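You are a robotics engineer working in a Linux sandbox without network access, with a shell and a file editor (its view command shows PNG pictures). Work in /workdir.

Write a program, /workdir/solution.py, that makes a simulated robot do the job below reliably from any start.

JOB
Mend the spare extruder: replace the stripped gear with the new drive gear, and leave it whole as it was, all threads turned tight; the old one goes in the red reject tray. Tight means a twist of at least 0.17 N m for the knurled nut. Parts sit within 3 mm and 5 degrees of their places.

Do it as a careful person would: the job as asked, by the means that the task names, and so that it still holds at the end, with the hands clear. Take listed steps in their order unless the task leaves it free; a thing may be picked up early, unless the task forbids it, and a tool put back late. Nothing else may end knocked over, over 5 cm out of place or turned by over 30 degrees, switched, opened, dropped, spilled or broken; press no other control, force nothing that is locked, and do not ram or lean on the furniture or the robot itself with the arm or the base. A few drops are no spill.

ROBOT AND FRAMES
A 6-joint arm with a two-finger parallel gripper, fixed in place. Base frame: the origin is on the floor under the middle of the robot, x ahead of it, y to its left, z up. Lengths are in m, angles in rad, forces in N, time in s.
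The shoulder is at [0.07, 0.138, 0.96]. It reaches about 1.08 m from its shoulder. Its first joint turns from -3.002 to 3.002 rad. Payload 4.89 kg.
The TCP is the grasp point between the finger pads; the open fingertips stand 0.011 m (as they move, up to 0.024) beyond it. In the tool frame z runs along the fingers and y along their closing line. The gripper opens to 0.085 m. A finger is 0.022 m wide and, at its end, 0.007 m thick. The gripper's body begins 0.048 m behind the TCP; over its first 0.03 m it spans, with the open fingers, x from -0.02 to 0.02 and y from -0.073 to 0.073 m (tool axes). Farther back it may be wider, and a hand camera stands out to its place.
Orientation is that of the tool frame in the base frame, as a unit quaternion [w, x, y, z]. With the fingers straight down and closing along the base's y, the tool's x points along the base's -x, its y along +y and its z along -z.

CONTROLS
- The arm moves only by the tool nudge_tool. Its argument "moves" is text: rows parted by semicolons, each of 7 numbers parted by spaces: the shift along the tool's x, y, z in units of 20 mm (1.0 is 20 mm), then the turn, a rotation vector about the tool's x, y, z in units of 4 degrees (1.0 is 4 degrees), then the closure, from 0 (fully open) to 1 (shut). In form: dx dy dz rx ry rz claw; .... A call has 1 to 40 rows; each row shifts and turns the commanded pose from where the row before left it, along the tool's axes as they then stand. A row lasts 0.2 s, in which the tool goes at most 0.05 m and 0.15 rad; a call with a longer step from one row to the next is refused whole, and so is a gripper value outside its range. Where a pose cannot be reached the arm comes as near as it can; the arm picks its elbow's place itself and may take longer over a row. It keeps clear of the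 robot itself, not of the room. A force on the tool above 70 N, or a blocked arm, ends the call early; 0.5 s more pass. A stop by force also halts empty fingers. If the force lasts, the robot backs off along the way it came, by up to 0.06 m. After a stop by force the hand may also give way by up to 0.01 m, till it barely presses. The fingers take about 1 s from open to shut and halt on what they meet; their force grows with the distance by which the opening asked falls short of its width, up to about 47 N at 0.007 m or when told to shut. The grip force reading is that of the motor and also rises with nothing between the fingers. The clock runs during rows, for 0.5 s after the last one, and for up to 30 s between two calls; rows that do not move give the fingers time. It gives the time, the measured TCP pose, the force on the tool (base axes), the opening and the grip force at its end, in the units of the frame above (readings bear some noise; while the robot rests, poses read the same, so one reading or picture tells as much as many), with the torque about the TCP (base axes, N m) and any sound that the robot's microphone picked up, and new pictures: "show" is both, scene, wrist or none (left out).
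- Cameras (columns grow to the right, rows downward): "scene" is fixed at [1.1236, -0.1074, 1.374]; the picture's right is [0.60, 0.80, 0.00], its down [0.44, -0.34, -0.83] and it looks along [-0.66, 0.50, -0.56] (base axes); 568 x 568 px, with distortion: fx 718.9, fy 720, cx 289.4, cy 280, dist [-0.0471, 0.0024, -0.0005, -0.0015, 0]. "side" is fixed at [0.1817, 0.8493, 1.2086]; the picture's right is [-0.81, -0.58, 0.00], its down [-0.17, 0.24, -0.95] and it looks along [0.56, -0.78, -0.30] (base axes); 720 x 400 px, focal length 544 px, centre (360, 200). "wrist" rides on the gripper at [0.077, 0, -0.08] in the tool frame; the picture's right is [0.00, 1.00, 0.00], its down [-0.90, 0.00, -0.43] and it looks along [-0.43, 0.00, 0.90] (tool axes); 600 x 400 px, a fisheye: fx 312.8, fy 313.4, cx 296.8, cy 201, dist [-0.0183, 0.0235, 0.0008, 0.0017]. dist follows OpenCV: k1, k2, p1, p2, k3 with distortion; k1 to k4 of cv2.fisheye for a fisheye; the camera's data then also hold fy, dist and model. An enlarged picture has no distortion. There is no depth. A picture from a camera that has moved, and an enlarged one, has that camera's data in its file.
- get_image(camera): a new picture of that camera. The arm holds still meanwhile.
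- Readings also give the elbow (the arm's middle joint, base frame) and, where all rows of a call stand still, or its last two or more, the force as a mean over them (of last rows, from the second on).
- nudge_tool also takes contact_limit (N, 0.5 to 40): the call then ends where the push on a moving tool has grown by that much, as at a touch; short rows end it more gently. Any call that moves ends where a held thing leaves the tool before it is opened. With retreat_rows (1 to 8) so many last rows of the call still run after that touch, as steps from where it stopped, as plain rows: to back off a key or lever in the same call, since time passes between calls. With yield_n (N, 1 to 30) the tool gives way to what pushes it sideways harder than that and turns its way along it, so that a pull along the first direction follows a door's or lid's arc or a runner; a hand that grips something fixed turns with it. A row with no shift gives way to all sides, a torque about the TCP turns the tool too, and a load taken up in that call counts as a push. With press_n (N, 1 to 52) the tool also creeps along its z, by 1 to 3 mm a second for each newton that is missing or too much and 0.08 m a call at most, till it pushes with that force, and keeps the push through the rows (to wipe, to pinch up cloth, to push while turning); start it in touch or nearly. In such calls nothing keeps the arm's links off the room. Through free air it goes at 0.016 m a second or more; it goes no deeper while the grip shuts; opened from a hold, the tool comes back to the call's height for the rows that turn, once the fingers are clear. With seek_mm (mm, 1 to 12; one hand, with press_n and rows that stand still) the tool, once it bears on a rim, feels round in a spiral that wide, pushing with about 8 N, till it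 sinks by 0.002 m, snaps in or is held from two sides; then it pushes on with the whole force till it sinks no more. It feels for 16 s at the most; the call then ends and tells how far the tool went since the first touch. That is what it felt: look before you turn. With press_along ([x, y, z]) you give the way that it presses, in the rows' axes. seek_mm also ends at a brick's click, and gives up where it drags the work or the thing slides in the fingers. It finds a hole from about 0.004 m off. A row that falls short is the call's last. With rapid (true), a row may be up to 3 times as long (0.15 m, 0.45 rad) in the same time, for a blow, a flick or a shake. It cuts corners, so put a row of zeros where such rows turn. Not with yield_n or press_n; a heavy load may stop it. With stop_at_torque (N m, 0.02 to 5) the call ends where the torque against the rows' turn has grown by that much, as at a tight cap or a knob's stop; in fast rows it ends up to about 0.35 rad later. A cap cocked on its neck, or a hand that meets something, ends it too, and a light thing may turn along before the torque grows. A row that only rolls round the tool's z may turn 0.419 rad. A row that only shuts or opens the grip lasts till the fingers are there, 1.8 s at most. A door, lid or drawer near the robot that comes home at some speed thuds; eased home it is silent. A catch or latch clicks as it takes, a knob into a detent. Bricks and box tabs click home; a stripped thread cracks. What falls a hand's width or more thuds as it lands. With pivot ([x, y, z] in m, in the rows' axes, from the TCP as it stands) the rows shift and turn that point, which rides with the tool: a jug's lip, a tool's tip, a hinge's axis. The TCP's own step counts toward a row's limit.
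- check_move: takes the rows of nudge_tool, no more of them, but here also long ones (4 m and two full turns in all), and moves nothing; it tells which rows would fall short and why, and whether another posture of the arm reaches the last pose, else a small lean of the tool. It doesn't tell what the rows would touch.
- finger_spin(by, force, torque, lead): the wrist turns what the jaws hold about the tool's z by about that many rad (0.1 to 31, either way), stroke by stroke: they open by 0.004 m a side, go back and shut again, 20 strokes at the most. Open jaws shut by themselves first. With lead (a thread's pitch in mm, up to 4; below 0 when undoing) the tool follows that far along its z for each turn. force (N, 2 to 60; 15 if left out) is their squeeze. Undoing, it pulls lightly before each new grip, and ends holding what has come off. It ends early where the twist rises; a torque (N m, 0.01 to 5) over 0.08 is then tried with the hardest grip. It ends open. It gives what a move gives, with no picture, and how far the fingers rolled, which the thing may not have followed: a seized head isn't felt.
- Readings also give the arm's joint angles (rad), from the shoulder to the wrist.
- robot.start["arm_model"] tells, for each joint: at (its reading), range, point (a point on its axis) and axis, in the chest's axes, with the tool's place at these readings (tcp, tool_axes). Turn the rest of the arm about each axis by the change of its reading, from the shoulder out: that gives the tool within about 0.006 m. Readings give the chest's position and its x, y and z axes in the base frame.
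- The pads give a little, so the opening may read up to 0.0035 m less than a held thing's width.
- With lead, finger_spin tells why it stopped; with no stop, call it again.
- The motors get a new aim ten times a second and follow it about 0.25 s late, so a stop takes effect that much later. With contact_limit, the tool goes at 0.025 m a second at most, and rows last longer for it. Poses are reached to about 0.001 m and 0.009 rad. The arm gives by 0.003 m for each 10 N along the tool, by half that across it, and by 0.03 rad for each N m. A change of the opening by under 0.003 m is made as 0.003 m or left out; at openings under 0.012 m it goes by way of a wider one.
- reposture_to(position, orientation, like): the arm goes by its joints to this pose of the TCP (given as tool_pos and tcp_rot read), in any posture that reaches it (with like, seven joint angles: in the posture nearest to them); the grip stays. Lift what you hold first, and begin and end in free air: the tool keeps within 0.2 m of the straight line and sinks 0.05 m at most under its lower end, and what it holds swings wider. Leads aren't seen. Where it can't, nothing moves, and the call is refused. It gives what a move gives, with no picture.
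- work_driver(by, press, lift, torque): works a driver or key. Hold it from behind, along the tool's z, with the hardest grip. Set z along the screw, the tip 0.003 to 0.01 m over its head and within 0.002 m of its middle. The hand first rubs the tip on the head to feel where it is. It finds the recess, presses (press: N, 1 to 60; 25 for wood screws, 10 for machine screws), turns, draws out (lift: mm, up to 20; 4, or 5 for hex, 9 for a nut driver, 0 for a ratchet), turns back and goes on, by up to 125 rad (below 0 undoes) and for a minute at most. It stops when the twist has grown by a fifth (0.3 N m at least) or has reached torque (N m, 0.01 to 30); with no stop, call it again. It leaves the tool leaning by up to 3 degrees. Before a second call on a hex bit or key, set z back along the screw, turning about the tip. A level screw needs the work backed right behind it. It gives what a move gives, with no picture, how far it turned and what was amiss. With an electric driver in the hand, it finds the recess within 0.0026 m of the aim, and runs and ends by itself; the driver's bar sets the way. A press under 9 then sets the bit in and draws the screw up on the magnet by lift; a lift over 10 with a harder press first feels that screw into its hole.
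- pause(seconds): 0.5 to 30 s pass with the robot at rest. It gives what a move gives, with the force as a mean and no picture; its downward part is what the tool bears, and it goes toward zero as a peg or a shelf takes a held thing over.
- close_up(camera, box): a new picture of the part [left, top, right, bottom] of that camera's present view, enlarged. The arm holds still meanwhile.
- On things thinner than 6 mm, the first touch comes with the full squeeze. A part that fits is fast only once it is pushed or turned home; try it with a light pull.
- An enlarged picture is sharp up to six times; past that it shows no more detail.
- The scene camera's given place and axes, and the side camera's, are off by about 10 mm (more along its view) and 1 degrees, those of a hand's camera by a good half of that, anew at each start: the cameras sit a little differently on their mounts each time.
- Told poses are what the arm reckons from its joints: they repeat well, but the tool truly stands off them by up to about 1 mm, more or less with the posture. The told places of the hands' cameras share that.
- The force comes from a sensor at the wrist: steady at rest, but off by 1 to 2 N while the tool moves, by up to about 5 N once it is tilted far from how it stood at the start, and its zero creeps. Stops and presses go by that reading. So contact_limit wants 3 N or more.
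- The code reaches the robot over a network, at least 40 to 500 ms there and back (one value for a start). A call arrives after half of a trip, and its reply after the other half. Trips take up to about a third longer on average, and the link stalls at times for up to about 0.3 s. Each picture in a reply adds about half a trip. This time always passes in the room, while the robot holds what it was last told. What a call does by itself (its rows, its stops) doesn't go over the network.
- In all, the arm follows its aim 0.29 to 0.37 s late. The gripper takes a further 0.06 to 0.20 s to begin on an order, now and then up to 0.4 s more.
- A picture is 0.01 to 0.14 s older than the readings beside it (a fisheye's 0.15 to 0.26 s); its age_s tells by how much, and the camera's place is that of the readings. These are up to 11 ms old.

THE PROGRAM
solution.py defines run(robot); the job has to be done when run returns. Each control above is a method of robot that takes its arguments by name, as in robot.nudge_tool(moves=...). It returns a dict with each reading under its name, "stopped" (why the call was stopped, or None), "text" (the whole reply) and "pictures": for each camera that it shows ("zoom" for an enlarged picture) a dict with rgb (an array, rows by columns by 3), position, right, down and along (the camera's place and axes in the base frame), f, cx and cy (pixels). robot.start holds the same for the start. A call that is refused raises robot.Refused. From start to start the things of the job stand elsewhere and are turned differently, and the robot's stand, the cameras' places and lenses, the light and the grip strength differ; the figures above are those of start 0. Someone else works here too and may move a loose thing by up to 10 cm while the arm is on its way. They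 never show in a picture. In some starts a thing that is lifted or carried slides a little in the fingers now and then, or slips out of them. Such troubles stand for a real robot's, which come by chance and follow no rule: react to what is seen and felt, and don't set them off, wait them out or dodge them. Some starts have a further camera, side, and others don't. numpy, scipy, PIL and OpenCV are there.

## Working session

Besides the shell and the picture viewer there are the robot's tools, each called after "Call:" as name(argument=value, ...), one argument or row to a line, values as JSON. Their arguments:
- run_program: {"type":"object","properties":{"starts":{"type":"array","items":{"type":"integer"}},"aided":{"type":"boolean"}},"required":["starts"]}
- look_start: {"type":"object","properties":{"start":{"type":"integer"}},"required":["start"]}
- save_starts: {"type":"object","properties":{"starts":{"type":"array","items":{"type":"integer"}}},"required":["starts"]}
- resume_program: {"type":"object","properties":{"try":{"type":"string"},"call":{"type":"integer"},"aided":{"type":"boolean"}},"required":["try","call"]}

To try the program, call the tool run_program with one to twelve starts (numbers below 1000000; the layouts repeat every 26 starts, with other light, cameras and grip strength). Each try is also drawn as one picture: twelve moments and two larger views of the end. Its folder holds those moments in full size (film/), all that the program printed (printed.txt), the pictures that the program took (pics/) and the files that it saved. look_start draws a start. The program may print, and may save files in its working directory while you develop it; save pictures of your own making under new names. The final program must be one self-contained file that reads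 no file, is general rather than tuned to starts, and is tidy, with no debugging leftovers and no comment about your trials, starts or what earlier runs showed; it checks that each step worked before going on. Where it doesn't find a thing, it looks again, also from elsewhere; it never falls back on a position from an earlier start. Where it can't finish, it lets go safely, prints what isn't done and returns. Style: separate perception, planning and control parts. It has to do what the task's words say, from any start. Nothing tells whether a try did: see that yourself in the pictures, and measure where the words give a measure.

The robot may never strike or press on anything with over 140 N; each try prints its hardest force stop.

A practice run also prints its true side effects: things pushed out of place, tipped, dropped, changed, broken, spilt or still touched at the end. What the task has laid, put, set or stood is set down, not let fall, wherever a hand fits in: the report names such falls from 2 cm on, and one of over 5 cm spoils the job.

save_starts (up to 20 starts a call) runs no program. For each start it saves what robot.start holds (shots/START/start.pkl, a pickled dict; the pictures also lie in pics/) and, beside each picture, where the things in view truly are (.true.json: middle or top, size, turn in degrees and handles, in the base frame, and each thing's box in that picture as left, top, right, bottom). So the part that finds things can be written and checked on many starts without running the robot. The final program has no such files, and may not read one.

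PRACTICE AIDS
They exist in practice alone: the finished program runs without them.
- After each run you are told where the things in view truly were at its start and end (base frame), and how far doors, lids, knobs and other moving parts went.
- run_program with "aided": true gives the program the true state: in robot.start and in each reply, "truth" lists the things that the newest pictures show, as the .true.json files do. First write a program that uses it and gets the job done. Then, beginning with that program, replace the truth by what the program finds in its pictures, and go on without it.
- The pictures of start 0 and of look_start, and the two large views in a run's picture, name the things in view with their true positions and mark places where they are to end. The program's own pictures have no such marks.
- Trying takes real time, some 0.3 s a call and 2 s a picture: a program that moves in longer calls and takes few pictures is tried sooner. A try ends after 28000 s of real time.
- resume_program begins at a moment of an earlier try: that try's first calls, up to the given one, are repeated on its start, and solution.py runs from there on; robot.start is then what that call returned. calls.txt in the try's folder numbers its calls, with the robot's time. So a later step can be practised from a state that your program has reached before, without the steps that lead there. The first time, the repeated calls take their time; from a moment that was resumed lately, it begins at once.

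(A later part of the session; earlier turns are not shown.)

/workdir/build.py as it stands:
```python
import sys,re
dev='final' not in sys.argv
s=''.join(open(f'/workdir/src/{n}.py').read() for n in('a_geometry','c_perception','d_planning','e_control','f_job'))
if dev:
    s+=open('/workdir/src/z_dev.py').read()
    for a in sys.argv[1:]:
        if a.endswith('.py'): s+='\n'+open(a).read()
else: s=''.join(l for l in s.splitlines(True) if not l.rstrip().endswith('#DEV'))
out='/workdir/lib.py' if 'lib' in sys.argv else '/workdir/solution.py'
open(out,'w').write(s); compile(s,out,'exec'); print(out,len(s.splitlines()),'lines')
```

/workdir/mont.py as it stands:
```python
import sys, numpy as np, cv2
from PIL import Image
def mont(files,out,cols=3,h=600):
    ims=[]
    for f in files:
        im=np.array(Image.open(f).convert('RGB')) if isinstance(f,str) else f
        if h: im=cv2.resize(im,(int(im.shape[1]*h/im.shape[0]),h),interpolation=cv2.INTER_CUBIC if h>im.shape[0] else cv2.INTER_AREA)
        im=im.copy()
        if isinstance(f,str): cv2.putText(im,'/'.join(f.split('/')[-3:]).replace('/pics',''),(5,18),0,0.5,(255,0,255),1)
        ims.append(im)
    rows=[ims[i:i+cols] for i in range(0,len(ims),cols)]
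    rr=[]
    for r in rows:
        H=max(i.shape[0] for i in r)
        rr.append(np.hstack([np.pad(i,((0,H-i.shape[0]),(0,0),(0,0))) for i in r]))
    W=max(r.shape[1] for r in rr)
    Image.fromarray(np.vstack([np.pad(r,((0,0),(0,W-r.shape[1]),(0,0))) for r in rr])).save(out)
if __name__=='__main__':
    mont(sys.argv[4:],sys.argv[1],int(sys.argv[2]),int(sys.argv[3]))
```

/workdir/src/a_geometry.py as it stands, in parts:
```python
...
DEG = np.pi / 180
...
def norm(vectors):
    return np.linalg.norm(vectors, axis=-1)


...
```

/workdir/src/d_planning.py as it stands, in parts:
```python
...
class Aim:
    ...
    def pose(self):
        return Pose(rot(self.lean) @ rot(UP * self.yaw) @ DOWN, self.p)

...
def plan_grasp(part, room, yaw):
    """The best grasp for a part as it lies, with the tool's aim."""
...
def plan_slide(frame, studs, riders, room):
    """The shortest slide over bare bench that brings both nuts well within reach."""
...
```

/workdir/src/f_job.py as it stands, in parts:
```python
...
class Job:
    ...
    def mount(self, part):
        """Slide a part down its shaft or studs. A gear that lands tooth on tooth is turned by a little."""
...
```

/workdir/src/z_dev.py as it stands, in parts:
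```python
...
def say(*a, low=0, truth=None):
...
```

View /workdir/runs/022_start9/film.png

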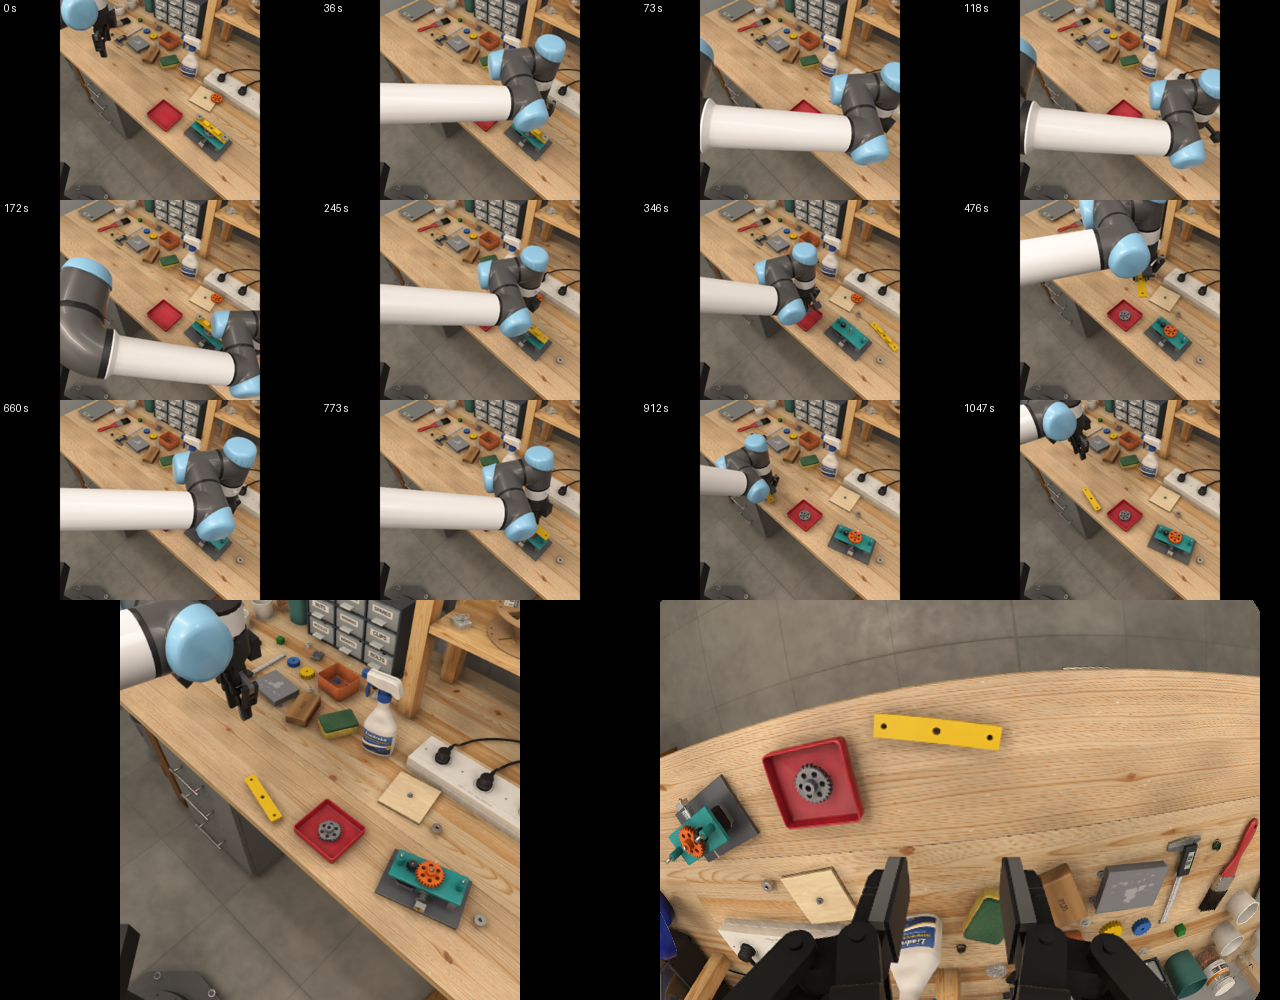

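```bash
cd /workdir && awk -F'[][ ]' '$2>=176 && $2<=203' runs/022_start9/printed.txt | cut -c1-230; echo ......; awk -F'[][ ]' '$2>=416 && $2<=457' runs/022_start9/printed.txt | cut -c1-230
```

```text
[176 406.3]   confirm gear cover [-0.1  0.1  0. ] 0.73 true-seen [ 0.2  0.3 -0.4] tilt 0 yaw -60.0
[176 406.3]   grasp gear cover w 0.028 cost 0.00 lean 0 yaw 120 
[177 409.1]     run 8 {'contact_limit': 8} 409.1 [0.8972, 0.2167, 0.8446] e [ 0.4  0.  -0.3] yaw 119.7 F [-0.3, -0.2, 1.3] Tz 0.01 w 0.0376 0.1  
[178 410.7]     run 2  410.7 [0.8972, 0.2167, 0.8448] e [ 0.4  0.  -0.1] yaw 119.7 F [-0.4, 0.2, 1.7] Tz -0.02 w 0.028 33.9  
[179 412.4]     run 5 {'contact_limit': 12} 412.4 [0.8971, 0.2167, 0.86] e [ 0.3  0.  -0.9] yaw 119.7 F [-0.3, -0.3, -0.4] Tz 0.0 w 0.028 33.8  
[180 417.4]     run 29  417.4 [0.7966, 0.2135, 0.955] e [54.   2.   3.5] yaw 11.3 F [-0.3, -0.2, 0.9] Tz 0.0 w 0.0 27.4 stopped in row 20: the held thing left the tool; the commanded pose is now the measured one 
[181 420.1]     run 6  420.1 [0.7966, 0.2135, 0.955] e [0. 0. 0.] yaw 11.3 F [-0.2, -0.2, 0.8] Tz 0.0 w 0.03 0.0  
[182 422.1]     run 6 {'contact_limit': 15} 422.1 [0.7965, 0.2133, 0.9851] e [ 0.  -0.3  0.1] yaw 11.3 F [-0.2, 0.3, 0.4] Tz 0.01 w 0.03 0.0  
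[183 423.9]     run 1  423.9 [0.7965, 0.2133, 0.9849] e [ 0.  -0.3 -0.1] yaw 11.3 F [-0.1, 0.2, 0.4] Tz 0.0 w 0.0848 0.1  
[184 426.6]     run 9  426.6 [0.797, 0.2133, 1.0199] e [ 0.1 -0.2  0.3] yaw -38.9 F [-0.2, 0.1, 0.3] Tz 0.0 w 0.0848 0.1  
[187 429.1]     run 7  429.1 [0.8788, 0.2236, 0.9072] e [ 0.1  0.3 -0.3] yaw -38.9 F [-0.5, -0.2, 1.5] Tz 0.01 w 0.0848 0.0  
[189 432.1]     run 10  432.1 [0.8788, 0.2235, 0.9072] e [ 0.1  0.2 -0.3] yaw -98.8 F [-0.3, -0.3, 0.6] Tz 0.0 w 0.0848 0.1  
[190 432.1]   find gear cover [0.879 0.223 0.828] [0.8751 0.2229 0.8299] tilt 0.3 0.60 true-seen [ -0.1   0.1 -10.3] tilt 180 yaw -141.0
[191 435.1]     run 1  435.1 [0.8788, 0.2235, 0.9073] e [ 0.1  0.2 -0.2] yaw -98.8 F [-0.6, -0.1, 1.0] Tz 0.01 w 0.038 0.0  
[192 437.5]     run 8  437.5 [0.8751, 0.2228, 0.8846] e [-0.2  0.1 -0.1] yaw -141.3 F [-0.7, -0.1, 1.0] Tz 0.0 w 0.038 0.1  
[193 437.5]   confirm gear cover [0.2 0.  0. ] 0.60 true-seen [ -0.3   0.1 -10.3] tilt 180 yaw -141.0
[193 437.5]   grasp gear cover w 0.028 cost 0.00 lean 0 yaw -141 
[194 440.1]     run 8 {'contact_limit': 8} 440.1 [0.875, 0.2228, 0.8546] e [-0.4 -0.  -0.1] yaw -141.3 F [-0.6, -0.2, 1.2] Tz 0.01 w 0.038 0.1  
[195 441.7]     run 2  441.7 [0.875, 0.2228, 0.8547] e [-0.4 -0.   0. ] yaw -141.3 F [-0.5, 0.0, 1.0] Tz 0.0 w 0.028 34.1  
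[196 443.5]     run 5 {'contact_limit': 12} 443.5 [0.875, 0.2227, 0.8701] e [-0.4 -0.1 -0.6] yaw -141.3 F [-0.4, 0.3, -0.2] Tz -0.01 w 0.028 33.6  
[197 448.5]     run 20  448.5 [0.7428, 0.2105, 0.9509] e [-0.  -0.6 -0.7] yaw -47.5 F [-0.5, 0.3, 1.0] Tz 0.0 w 0.028 34.1  
[198 449.9]     run 3  449.9 [0.7428, 0.2117, 0.952] e [-0.   0.6  0.4] yaw -47.5 F [-0.6, 0.1, 0.8] Tz 0.0 w 0.028 34.1  
[199 449.9]   confirm extruder [0.2 0.2 0. ] 0.67 true-seen [-1.8 -2.5  0.3] tilt 0 yaw -47.0
[200 451.9]     run 5  451.9 [0.743, 0.2111, 1.0021] e [ 0.3 -0.2 -0.4] yaw -47.6 F [-0.7, 0.0, 0.0] Tz 0.01 w 0.028 33.8  
[202 455.5]     run 13  455.5 [0.743, 0.2111, 1.0021] e [ 0.3 -0.2 -0.4] yaw -127.1 F [-0.7, 0.4, 0.3] Tz -0.01 w 0.028 33.6  
[203 455.5]   find extruder [0.743 0.211 0.868] [0.7426 0.2114 0.8197] tilt 0.1 0.58 true-seen [-1.7 -2.3  0.2] tilt 0 yaw -47.0
......
[416 823.7]     run 15 {'contact_limit': 10} 823.7 [0.7426, 0.2123, 0.9323] e [ 0.8 -0.6  8.2] yaw -47.3 F [0.2, 0.9, 1.4] Tz -0.02 w 0.028 34.3 stopped in row 15: the force on the tool changed by as much as was asked; the command
[416 823.7]   gap 4.2 
[417 826.0]     run 7 {'contact_limit': 20} 826.0 [0.7421, 0.2124, 0.9539] e [ 0.3 -0.5  0.6] yaw -47.3 F [0.0, 1.2, 0.0] Tz -0.04 w 0.028 34.2  
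[418 827.0]     run 1 {'contact_limit': 20} 827.0 [0.7422, 0.2124, 0.9541] e [ 0.4 -0.5  0.8] yaw -47.3 F [0.2, 0.8, -0.1] Tz -0.03 w 0.028 33.7  
[419 829.1]     run 7 {'contact_limit': 15} 829.1 [0.7367, 0.2186, 0.9828] e [ 0.3 -0.1  0.6] yaw -47.3 F [0.6, 0.8, 0.5] Tz -0.03 w 0.028 33.4  
[420 836.6]     run 29  836.6 [0.4634, 0.6248, 0.8698] e [1.5 0.9 1.9] yaw -100.0 F [0.2, -0.1, 7.1] Tz -0.05 w 0.028 33.2  
[421 838.0]     run 3  838.0 [0.4627, 0.6246, 0.8679] e [0.8 0.7 0. ] yaw -100.0 F [1.3, 0.9, 6.9] Tz -0.08 w 0.028 33.5  
[422 838.0]   in hand: firm [ 0.04 -0.68  0.  ] 0.07 slid [-1.17  0.19 -0.16] tip 10.1 0.51 
[422 838.0]   hold gear cover 0.51 true-seen [ 0.6  2.1 -9.2] tilt 169 yaw -100.0
[423 848.2]     run 40  848.2 [0.4643, 0.6316, 1.0868] e [ 2.000e-01 -2.000e-01  2.178e+02] yaw 78.8 F [-0.6, -0.4, 0.0] Tz 0.0 w 0.028 33.7  
[424 852.4]     run 17  852.4 [0.4627, 0.6302, 0.8734] e [-1.4 -1.6  4.4] yaw 98.9 F [-3.3, -3.7, 15.1] Tz 0.02 w 0.028 34.2  
[425 853.8]     run 3  853.8 [0.4637, 0.6308, 0.8731] e [-0.4 -1.   4.1] yaw 99.0 F [-5.7, -6.2, 23.7] Tz -0.01 w 0.028 34.0  
[426 855.0]     run 7 {'contact_limit': 5} 855.0 [0.4643, 0.6317, 0.873] e [ 0.2 -0.1 22. ] yaw 99.0 F [-0.9, -2.7, 4.5] Tz 0.05 w 0.028 33.8 stopped in row 3: the force on the tool changed by as much as was asked; the commanded p
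[426 855.0]   laid gear cover height 26.0 
[427 856.2]     run 2  856.2 [0.4641, 0.6325, 0.8972] e [ 0.   0.7 -0.8] yaw 98.9 F [-0.3, -0.7, 0.0] Tz 0.01 w 0.028 33.6  
[428 865.0]     run 36  865.0 [0.6919, 0.1246, 0.8711] e [-0.1 -0.2  2.1] yaw 138.9 F [-0.4, -0.9, 0.5] Tz -0.03 w 0.0284 33.6  
[429 866.4]     run 3  866.4 [0.6925, 0.1253, 0.8709] e [0.5 0.5 1.9] yaw 138.8 F [-0.8, -1.0, 4.4] Tz -0.05 w 0.0284 34.2  
[430 866.4]   in hand: firm [-0.28 -0.13 -0.  ] 0.04 slid [ 0.81 -0.64  0.99] tip -19.5 0.42 
[430 866.4]   hold gear cover 0.42 true-seen [-2.6  1.  -9.8] tilt 160 yaw 139.0
[431 878.1]     run 40  878.1 [0.2331, 0.6062, 1.0853] e [ 12.7 -16.3 216.6] yaw 140.2 F [0.2, -0.5, 0.2] Tz -0.01 w 0.0284 33.4  
[432 881.9]     run 15  881.9 [0.219, 0.6209, 0.8698] e [-1.4 -1.6  1.1] yaw 140.2 F [-0.2, 0.1, 1.0] Tz 0.02 w 0.0284 33.6  
[433 883.3]     run 3  883.3 [0.2209, 0.6221, 0.8687] e [ 0.5 -0.4  0. ] yaw 140.2 F [-0.6, 0.4, 0.8] Tz 0.0 w 0.0284 33.5  
[434 885.4]     run 7 {'contact_limit': 5} 885.4 [0.2211, 0.6219, 0.8574] e [ 0.7 -0.6  6.7] yaw 140.2 F [-0.3, 0.4, 2.0] Tz 0.01 w 0.0284 33.3 stopped in row 7: the force on the tool changed by as much as was asked; the commanded
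[434 885.4]   laid gear cover height 10.7 
[435 886.6]     run 2  886.6 [0.2207, 0.6217, 0.8818] e [ 0.3 -0.8 -0.6] yaw 140.2 F [-0.3, 0.3, 0.0] Tz 0.0 w 0.0284 33.7  
[436 895.6]     run 35  895.6 [0.3858, 0.4572, 0.8693] e [ 0.2 -0.7  0.6] yaw 120.2 F [0.0, -0.1, 1.1] Tz 0.02 w 0.028 33.6  
[437 897.0]     run 3  897.0 [0.3858, 0.458, 0.8691] e [0.2 0.1 0.4] yaw 119.9 F [-0.3, 0.0, 0.9] Tz 0.01 w 0.028 34.0  
[438 897.0]   in hand: firm [ 0.09  0.49 -0.  ] 0.49 slid [ 0.11  0.49 -0.08] tip 0.0 0.49 
[438 897.0]   hold gear cover 0.49 true-seen [-0.4 -0.1 -9.2] tilt 179 yaw 121.0
[439 899.6]     run 6 {'contact_limit': 5} 899.6 [0.3858, 0.4581, 0.8573] e [-0.2 -0.1  6.6] yaw 119.9 F [-0.1, 0.3, 2.2] Tz 0.01 w 0.028 33.9 stopped in row 6: the force on the tool changed by as much as was asked; the commanded 
[439 899.6]   laid gear cover height 10.6 
[440 901.4]     run 3  901.4 [0.3857, 0.4581, 0.8573] e [-0.1  0.   0. ] yaw 119.9 F [-0.3, -0.1, 1.3] Tz 0.02 w 0.0384 0.0  
[441 903.4]     run 6  903.4 [0.3876, 0.4553, 0.8876] e [ 0.3 -0.2  0.4] yaw 119.9 F [-0.4, 0.2, 0.6] Tz 0.0 w 0.0384 0.2  
[442 903.4]   confirm gear cover [-0.4 -0.3  0. ] 0.60 
[443 906.4]     run 3  906.4 [0.3977, 0.4354, 0.8845] e [-0.9  0.1 -0.3] yaw 120.0 F [-0.1, 1.1, 1.1] Tz 0.02 w 0.0384 0.0  
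[444 907.8]     run 3  907.8 [0.3989, 0.4355, 0.8843] e [ 0.3  0.2 -0.5] yaw 120.4 F [-0.1, 0.9, 0.9] Tz 0.02 w 0.0384 0.1  
[445 907.8]   confirm gear cover [-0.  -0.1  0. ] 0.61 
[445 907.8]   grasp gear cover w 0.028 cost 0.03 lean 0 yaw 120 
[446 910.4]     run 8 {'contact_limit': 8} 910.4 [0.3991, 0.4356, 0.8543] e [ 0.5  0.4 -0.5] yaw 120.4 F [0.1, 0.5, 1.2] Tz 0.0 w 0.0384 0.1  
[447 912.2]     run 2  912.2 [0.3991, 0.4356, 0.8544] e [ 0.5  0.4 -0.4] yaw 120.4 F [0.1, 0.5, 1.4] Tz 0.0 w 0.028 33.8  
[448 914.0]     run 5 {'contact_limit': 12} 914.0 [0.3986, 0.4356, 0.8702] e [ 0.   0.4 -0.6] yaw 120.4 F [0.1, 0.5, 0.5] Tz -0.01 w 0.028 33.7  
[449 923.8]     run 38  923.8 [0.7261, 0.2295, 0.9518] e [ 0.2 -0.4  0.6] yaw -47.4 F [0.1, 0.4, 1.3] Tz 0.01 w 0.028 34.0  
[450 925.1]     run 3  925.1 [0.7262, 0.2297, 0.951] e [ 0.3 -0.2 -0.2] yaw -47.4 F [-0.2, -0.2, 1.3] Tz 0.02 w 0.028 34.0  
[451 925.1]   confirm extruder [1.8 4.5 0. ] 0.00 true-seen [ 10.4 -33.1   0.3] tilt 0 yaw -28.0
[452 927.2]     run 5  927.2 [0.7422, 0.212, 1.0024] e [-0.6  0.4 -0.1] yaw -47.4 F [0.0, 0.8, 0.5] Tz 0.0 w 0.028 34.0  
[453 928.6]     run 3  928.6 [0.743, 0.2116, 1.0027] e [0.2 0.  0.2] yaw -47.1 F [-0.2, 0.4, 0.4] Tz 0.01 w 0.028 34.2  
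[455 932.2]     run 13  932.2 [0.7432, 0.2116, 1.0026] e [0.4 0.  0.1] yaw -127.3 F [0.0, 0.5, 0.7] Tz -0.01 w 0.028 33.3  
[456 932.2]   find extruder [0.743 0.212 0.868] [0.7538 0.2219 0.811 ] tilt 0.6 0.10 true-seen [  0.8 -38.7   8.9] tilt 0 yaw -28.0
[457 936.6]     run 14  936.6 [0.7431, 0.2115, 1.0604] e [ 0.3 -0.1  0.8] yaw -38.5 F [0.2, 0.5, 0.6] Tz 0.0 w 0.028 33.5  
```

```bash
cd /workdir && ls runs/022_start9 | head -30; cd runs/022_start9 && python3 ../../mont.py ../../v/m.png 4 400 fit190.jpg fit193.jpg fit199.jpg fit203.jpg fit230.jpg fit234.jpg fit172.jpg fit159.jpg
```

```text
calls.txt
film
film.png
fit033.jpg
fit039.jpg
fit043.jpg
fit072.jpg
fit077.jpg
fit080.jpg
fit109.jpg
fit113.jpg
fit118.jpg
fit122.jpg
fit127.jpg
fit132.jpg
fit136.jpg
fit142.jpg
fit143.jpg
fit148.jpg
fit152.jpg
fit158.jpg
fit159.jpg
fit172.jpg
fit176.jpg
fit190.jpg
fit193.jpg
fit199.jpg
fit203.jpg
fit230.jpg
fit233.jpg
```

View /workdir/v/m.png

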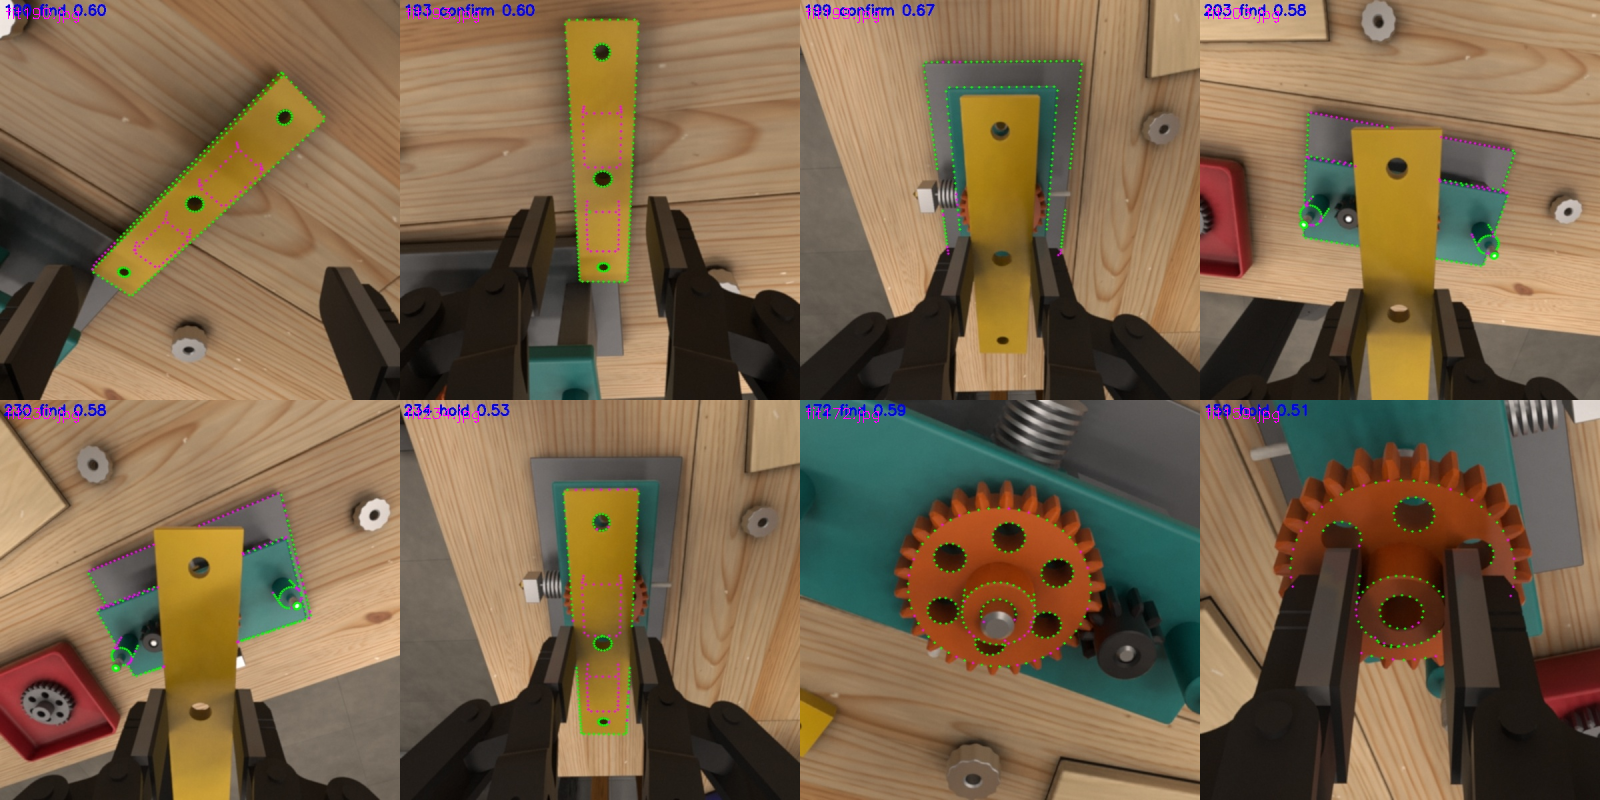

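```bash
cd /workdir && cat > only_survey.py <<'EOF'
_steps = Job.steps
def _dump(self):
    b = self.room.bench
    st = dict(mount=(self.camera.mount.R, self.camera.mount.p), poses={p.name: (p.pose.R, p.pose.p) for p in self.parts if p.pose}, bench=b.__dict__)
    _pickle.dump(st, open('state.pkl', 'wb'))
    say('slide would be', plan_slide(self.frame, [nut.seat for nut in self.nuts], self.riders, self.room))
    g, a = plan_grasp(self.new_gear, self.room, 0.0)
    say('gear grasp', g.width, '%.2f' % g.cost, 'lean %.0f' % (norm(a.lean) / DEG), 'yaw %.0f' % (a.yaw / DEG))
Job.steps = lambda self: _steps(self)[:3] + [('dump', lambda: _dump(self))]
TRIES = 2
EOF
python3 build.py only_survey.py
```

```text
/workdir/solution.py 1903 lines
```

Call:
run_program(
  starts=[0,1,2,3,4,5,6,7,8,10,11,12],
  aided=true,
)

```text
start 0: the program ran to its end; ended at 77 s after 41 calls; force stops 0; side effects: none; picture: runs/023_start0/film.png
truly, at the start (base frame, m): spare extruder middle [0.771, 0.255, 0.868], turned -110.0 degrees; motor pinion middle [0.786, 0.287, 0.889], turned -92.0 degrees; new drive gear middle [0.64, 0.49, 0.839], turned -1.0 degrees; gear cover middle [0.774, 0.253, 0.91], turned -110.0 degrees; knurled nut middle [0.795, 0.31, 0.916], turned -110.0 degrees; knurled nut middle [0.754, 0.197, 0.916], turned -110.0 degrees; stripped gear middle [0.774, 0.253, 0.89], turned -110.0 degrees; red reject tray top [0.604, 0.357, 0.824], turned -45.0 degrees; red reject tray middle [0.604, 0.357, 0.832], turned -45.0 degrees
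truly, at the end (base frame, m): spare extruder middle [0.771, 0.255, 0.868], turned -110.0 degrees; motor pinion middle [0.786, 0.287, 0.889], turned -92.0 degrees; new drive gear middle [0.64, 0.49, 0.839], turned -1.0 degrees; gear cover middle [0.774, 0.253, 0.91], turned -110.0 degrees; knurled nut middle [0.795, 0.31, 0.916], turned -110.0 degrees; knurled nut middle [0.754, 0.197, 0.916], turned -110.0 degrees; stripped gear middle [0.774, 0.253, 0.89], turned -110.0 degrees; red reject tray top [0.604, 0.357, 0.824], turned -45.0 degrees; spray bottle trigger middle [0.702, 0.631, 1.0], turned to -0.0 degrees (shut 0.0, open 20.0); alcohol spray bottle middle [0.728, 0.615, 0.932], turned -31.0 degrees; parts board middle [0.687, 0.475, 0.829], turned -38.0 degrees; red reject tray middle [0.604, 0.357, 0.832], turned -45.0 degrees; sponge middle [0.636, 0.686, 0.836]; dryer plug middle [0.886, 0.54, 0.867], turned -45.0 degrees; filament curl middle [0.742, 0.707, 0.827], turned 35.0 degrees; sanding block middle [0.541, 0.746, 0.835], turned 67.0 degrees
truly, parts that move: lamp head turns from 0 (shut) to 60 (open) degrees: -0 at the start, -0 to -0 on the way, -0 at the end; spray bottle trigger turns from 0 (shut) to 20 (open) degrees: -0 at the start, -0 to -0 on the way, -0 at the end
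849, 0.9901] e [-0.5  0.   0. ] yaw 54.3 F [-0.4, -0.3, 0.1] Tz -0.01 w 0.0853 0.1  
[24 40.5]     run 13  40.5 [0.7747, 0.252, 0.99] e [ 0.5  0.1 -0.1] yaw 134.5 F [0.1, 0.5, -0.1] Tz 0.01 w 0.0853 0.1  
[25 40.5]   calibrated [0.7749 0.2532 0.8179] 70.05 [ 0.87 -0.19  0.23] [-1.73 -8.41 -4.02] [0.69, 0.68, 0.68, 0.68] 
[26 43.2]     run 1  43.2 [0.7747, 0.252, 0.99] e [ 0.5  0.1 -0.1] yaw 134.5 F [-0.5, 0.8, 0.1] Tz 0.02 w 0.0 33.8  
[27 45.0]     run 5  45.0 [0.7542, 0.1972, 0.9607] e [-0.3  0.4 -0.4] yaw 133.9 F [-0.5, 0.3, 0.1] Tz 0.0 w 0.0 34.1  
[28 48.1]     run 22 {'contact_limit': 4} 48.1 [0.754, 0.1972, 0.947] e [-0.5  0.4 17.9] yaw 133.9 F [0.0, 0.4, 1.0] Tz 0.02 w 0.0 35.4 stopped in row 12: the force on the tool changed by as much as was asked; the commanded pose now lies on the row's line, as far along as the tool got 
[29 49.1]     run 1  49.1 [0.754, 0.1972, 0.9667] e [-0.5  0.4 -0.3] yaw 133.9 F [0.0, -0.2, 0.0] Tz 0.0 w 0.0 33.8  
[29 49.1]   touched 1.86 [0.7749 0.2532 0.8198] 70.07 [ 0.93 -0.21  0.21] [-1.64 -7.36 -5.67] 
[29 49.1] == find the reject tray 
[30 51.3]     run 1  51.3 [0.754, 0.1973, 0.9666] e [-0.5  0.5 -0.4] yaw 133.9 F [-0.1, 0.0, 0.2] Tz 0.0 w 0.0848 0.2  
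[31 54.1]     run 10  54.1 [0.6044, 0.3555, 0.9648] e [ 0.2 -0.8  0.5] yaw 134.4 F [0.0, -0.2, 0.5] Tz 0.0 w 0.0848 0.1  
[32 55.5]     run 3  55.5 [0.6035, 0.356, 0.9649] e [-0.7 -0.3  0.6] yaw 134.4 F [0.2, 0.2, 0.0] Tz 0.0 w 0.0848 0.0  
[34 63.6]     run 35  63.6 [0.6036, 0.3562, 0.9646] e [-0.6 -0.1  0.3] yaw -45.6 F [0.0, 0.5, 0.7] Tz 0.01 w 0.0848 0.1  
[35 63.6]   find reject tray [0.604 0.356 0.832] [0.6044 0.3575 0.8216] tilt 1.0 0.59 true-seen [-0.6 -0.5 -1.4] tilt 0 yaw -45.0
[35 63.6] == find the new drive gear 
[36 66.6]     run 8  66.6 [0.6415, 0.4941, 0.8922] e [ 0.2 -0.1  0.3] yaw -45.8 F [0.0, -0.5, 0.2] Tz 0.0 w 0.0848 0.2  
[38 69.6]     run 10  69.6 [0.6415, 0.4945, 0.8924] e [0.2 0.3 0.5] yaw -105.8 F [-0.4, -0.2, 0.5] Tz 0.0 w 0.0848 0.1  
[39 69.6]   find new drive gear [0.641 0.494 0.83 ] [0.6403 0.4897 0.8292] tilt 0.3 0.62 true-seen [-0.3  0.3 -0.5] tilt 0 yaw -1.0
[39 69.6] == dump 
[39 69.6] slide would be None 
[39 69.6] gear grasp 0.018000000000000002 0.00 lean 0 yaw -0 
[40 75.6]     run 20  75.6 [0.6419, 0.4939, 1.1003] e [ 0.6 -0.3  0.5] yaw 30.4 F [0.1, -0.1, -0.4] Tz -0.02 w 0.0848 0.0  
[41 76.9]     run 3  76.9 [0.6409, 0.4944, 1.099] e [-0.4  0.2 -0.8] yaw 30.4 F [-0.1, -0.1, 0.2] Tz 0.01 w 0.0848 0.1  
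The extruder is mended.

start 1: the program ran to its end; ended at 83 s after 48 calls; force stops 0; side effects: none; picture: runs/023_start1/film.png
truly, at the start (base frame, m): spare extruder middle [0.797, 0.253, 0.868], turned 15.0 degrees; motor pinion middle [0.762, 0.247, 0.889], turned 33.0 degrees; new drive gear middle [0.772, 0.475, 0.838], turned 150.0 degrees; gear cover middle [0.796, 0.256, 0.91], turned 15.0 degrees; knurled nut middle [0.738, 0.24, 0.916], turned 15.0 degrees; knurled nut middle [0.854, 0.272, 0.916], turned 15.0 degrees; stripped gear middle [0.796, 0.256, 0.89], turned 15.0 degrees; red reject tray top [0.534, 0.428, 0.824], turned -45.0 degrees
truly, at the end (base frame, m): spare extruder middle [0.797, 0.253, 0.868], turned 15.0 degrees; motor pinion middle [0.762, 0.247, 0.889], turned 33.0 degrees; new drive gear middle [0.772, 0.475, 0.838], turned 150.0 degrees; gear cover middle [0.796, 0.256, 0.91], turned 15.0 degrees; knurled nut middle [0.738, 0.24, 0.916], turned 15.0 degrees; knurled nut middle [0.854, 0.272, 0.916], turned 15.0 degrees; stripped gear middle [0.796, 0.256, 0.89], turned 15.0 degrees; red reject tray top [0.534, 0.428, 0.824], turned -45.0 degrees; printer plug middle [0.897, 0.529, 0.867], turned -45.0 degrees; dryer plug middle [0.815, 0.61, 0.867], turned -45.0 degrees; parts board middle [0.704, 0.453, 0.829], turned -41.0 degrees; spray bottle trigger middle [0.631, 0.702, 1.0], turned to -0.0 degrees (shut 0.0, open 20.0); alcohol spray bottle middle [0.658, 0.686, 0.932], turned -31.0 degrees; lamp plug middle [0.978, 0.448, 0.867], turned -45.0 degrees; red reject tray middle [0.534, 0.428, 0.832], turned -45.0 degrees; empty spool middle [0.983, 0.742, 1.132], turned 155.0 degrees
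truly, parts that move: lamp head turns from 0 (shut) to 60 (open) degrees: -0 at the start, -0 to -0 on the way, -0 at the end; lamp neck turns from 0 (shut) to 50 (open) degrees: -0.1 at the start, -0.1 to -0.1 on the way, -0.1 at the end; spray bottle trigger turns from 0 (shut) to 20 (open) degrees: -0 at the start, -0 to -0 on the way, -0 at the end
] yaw 134.1 F [-0.3, -0.4, 0.1] Tz -0.01 w 0.0 36.5  
[31 49.0]     run 5  49.0 [0.7381, 0.2392, 0.9535] e [ 0.1 -0.  -0.5] yaw 134.1 F [0.3, 0.1, -0.3] Tz 0.0 w 0.0 36.1  
[32 51.0]     run 22 {'contact_limit': 4} 51.0 [0.738, 0.2391, 0.9468] e [ 0.  -0.1 24.8] yaw 134.1 F [0.7, -0.3, 1.0] Tz 0.01 w 0.0 35.0 stopped in row 7: the force on the tool changed by as much as was asked; the commanded pose now lies on the row's line, as far along as the tool got 
[33 51.9]     run 1  51.9 [0.7378, 0.2389, 0.9666] e [-0.2 -0.3 -0.2] yaw 134.1 F [0.1, -0.2, -0.3] Tz -0.01 w 0.0 36.0  
[33 51.9]   touched 8.79 [0.7961 0.2554 0.8196] 15.31 [ 0.21  0.74 -0.52] [-3.   -1.71 -9.96] 
[33 51.9] == find the reject tray 
[34 54.1]     run 1  54.1 [0.7379, 0.2391, 0.9668] e [-0.1 -0.1  0. ] yaw 134.1 F [0.4, -0.5, -0.1] Tz -0.01 w 0.0852 0.1  
[35 57.2]     run 12  57.2 [0.5294, 0.4271, 0.9637] e [-0.7 -0.5 -0.4] yaw 134.1 F [-0.1, -0.6, 0.1] Tz 0.01 w 0.0852 0.0  
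[36 58.5]     run 3  58.5 [0.5297, 0.4276, 0.9648] e [-0.4  0.   0.7] yaw 134.1 F [0.1, -1.2, 0.1] Tz -0.02 w 0.0852 0.3  
[38 66.2]     run 33  66.2 [0.5304, 0.4277, 0.964] e [ 0.3  0.1 -0.1] yaw -25.7 F [-0.3, -0.4, 0.6] Tz 0.01 w 0.0852 0.0  
[39 67.5]     run 3  67.5 [0.5299, 0.4267, 0.964] e [-0.2 -0.9 -0.1] yaw -25.7 F [0.5, -0.2, 0.4] Tz 0.0 w 0.0852 0.1  
[40 67.5]   find reject tray [0.53  0.428 0.831] [0.5336 0.4272 0.8196] tilt 0.2 0.72 true-seen [0.4 0.7 0.7] tilt 0 yaw -45.0
[40 67.5] == find the new drive gear 
[41 70.9]     run 11  70.9 [0.7724, 0.4726, 0.8928] e [ 0.2 -0.9  1.1] yaw -26.2 F [0.2, -0.4, -0.2] Tz 0.02 w 0.0852 0.0  
[42 72.2]     run 3  72.2 [0.7719, 0.4738, 0.8919] e [-0.3  0.3  0.2] yaw -26.2 F [0.0, -0.4, -0.8] Tz 0.02 w 0.0852 0.2  
[44 75.2]     run 10  75.2 [0.7723, 0.4736, 0.8912] e [ 0.1  0.1 -0.5] yaw -85.5 F [-0.2, -0.7, 0.5] Tz -0.01 w 0.0852 0.1  
[45 76.5]     run 3  76.5 [0.7725, 0.4735, 0.8922] e [0.3 0.  0.5] yaw -86.0 F [0.8, -0.7, -0.5] Tz 0.02 w 0.0852 0.1  
[46 76.5]   find new drive gear [0.772 0.473 0.83 ] [0.7707 0.4719 0.8274] tilt 16.8 0.63 true-seen [-0.7  0.8  0.7] tilt 17 yaw 150.0
[46 76.5] == dump 
[46 76.5] slide would be None 
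[46 76.5] gear grasp 0.018000000000000002 0.08 lean 12 yaw 5 
[47 81.6]     run 16  81.6 [0.7467, 0.4566, 1.0989] e [-0.   0.  -0.7] yaw 24.5 F [-0.2, -0.3, -0.3] Tz 0.0 w 0.0852 0.2  
[48 82.9]     run 3  82.9 [0.7469, 0.4562, 1.1001] e [ 0.2 -0.4  0.5] yaw 24.5 F [-0.1, -0.2, 0.3] Tz 0.01 w 0.0852 0.1  
The extruder is mended.

start 2: the program ran to its end; ended at 75 s after 44 calls; force stops 0; side effects: none; picture: runs/023_start2/film.png
truly, at the start (base frame, m): spare extruder middle [0.831, 0.191, 0.868], turned -52.0 degrees; motor pinion middle [0.812, 0.222, 0.889], turned -34.0 degrees; new drive gear middle [0.897, 0.311, 0.83], turned -180.0 degrees; gear cover middle [0.834, 0.193, 0.91], turned -52.0 degrees; knurled nut middle [0.797, 0.24, 0.916], turned -52.0 degrees; knurled nut middle [0.871, 0.146, 0.916], turned -52.0 degrees; stripped gear middle [0.834, 0.193, 0.89], turned -52.0 degrees; red reject tray top [0.64, 0.322, 0.824], turned -45.0 degrees
truly, at the end (base frame, m): spare extruder middle [0.831, 0.191, 0.868], turned -52.0 degrees; motor pinion middle [0.812, 0.222, 0.889], turned -34.0 degrees; new drive gear middle [0.897, 0.311, 0.83], turned -180.0 degrees; gear cover middle [0.834, 0.193, 0.91], turned -52.0 degrees; knurled nut middle [0.797, 0.24, 0.916], turned -52.0 degrees; knurled nut middle [0.871, 0.146, 0.916], turned -52.0 degrees; stripped gear middle [0.834, 0.193, 0.89], turned -52.0 degrees; red reject tray top [0.64, 0.322, 0.824], turned -45.0 degrees; printer plug middle [1.003, 0.423, 0.867], turned -45.0 degrees; parts board middle [0.739, 0.421, 0.829], turned -45.0 degrees; dryer plug middle [0.921, 0.505, 0.867], turned -45.0 degrees; lamp plug middle [1.084, 0.342, 0.867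], turned -45.0 degrees; red reject tray middle [0.64, 0.322, 0.832], turned -45.0 degrees; spray bottle trigger middle [0.737, 0.596, 1.0], turned to -0.0 degrees (shut 0.0, open 20.0); alcohol spray bottle middle [0.763, 0.58, 0.932], turned -31.0 degrees; lamp head middle [1.169, 0.095, 0.977], turned to -0.0 degrees (shut 0.0, open 60.0)
truly, parts that move: lamp head turns from 0 (shut) to 60 (open) degrees: -0 at the start, -0 to -0 on the way, -0 at the end; spray bottle trigger turns from 0 (shut) to 20 (open) degrees: -0 at the start, -0 to -0 on the way, -0 at the end
e [ 0.4  0.9 -0.3] yaw 129.2 F [-0.2, 0.3, -0.4] Tz 0.01 w 0.0851 0.2  
[27 41.9]     run 3  41.9 [0.832, 0.1905, 0.9746] e [ 0.4 -0.1 -0.7] yaw 129.2 F [0.0, 0.1, -0.5] Tz 0.01 w 0.0851 0.1  
[28 41.9]   calibrated [0.8337 0.1935 0.8126] 128.22 [ 0.32  0.32 -0.08] [ 7.03 -2.02 -0.96] [0.69, 0.68, 0.71, 0.66] 
[29 44.4]     run 1  44.4 [0.8319, 0.1906, 0.9749] e [ 0.3  0.  -0.4] yaw 129.2 F [-0.3, -0.1, -0.6] Tz 0.02 w 0.0 26.2  
[30 46.1]     run 5  46.1 [0.7963, 0.24, 0.9562] e [-0.3 -0.6  0.4] yaw 129.2 F [0.2, -0.3, -0.2] Tz 0.01 w 0.0 27.1  
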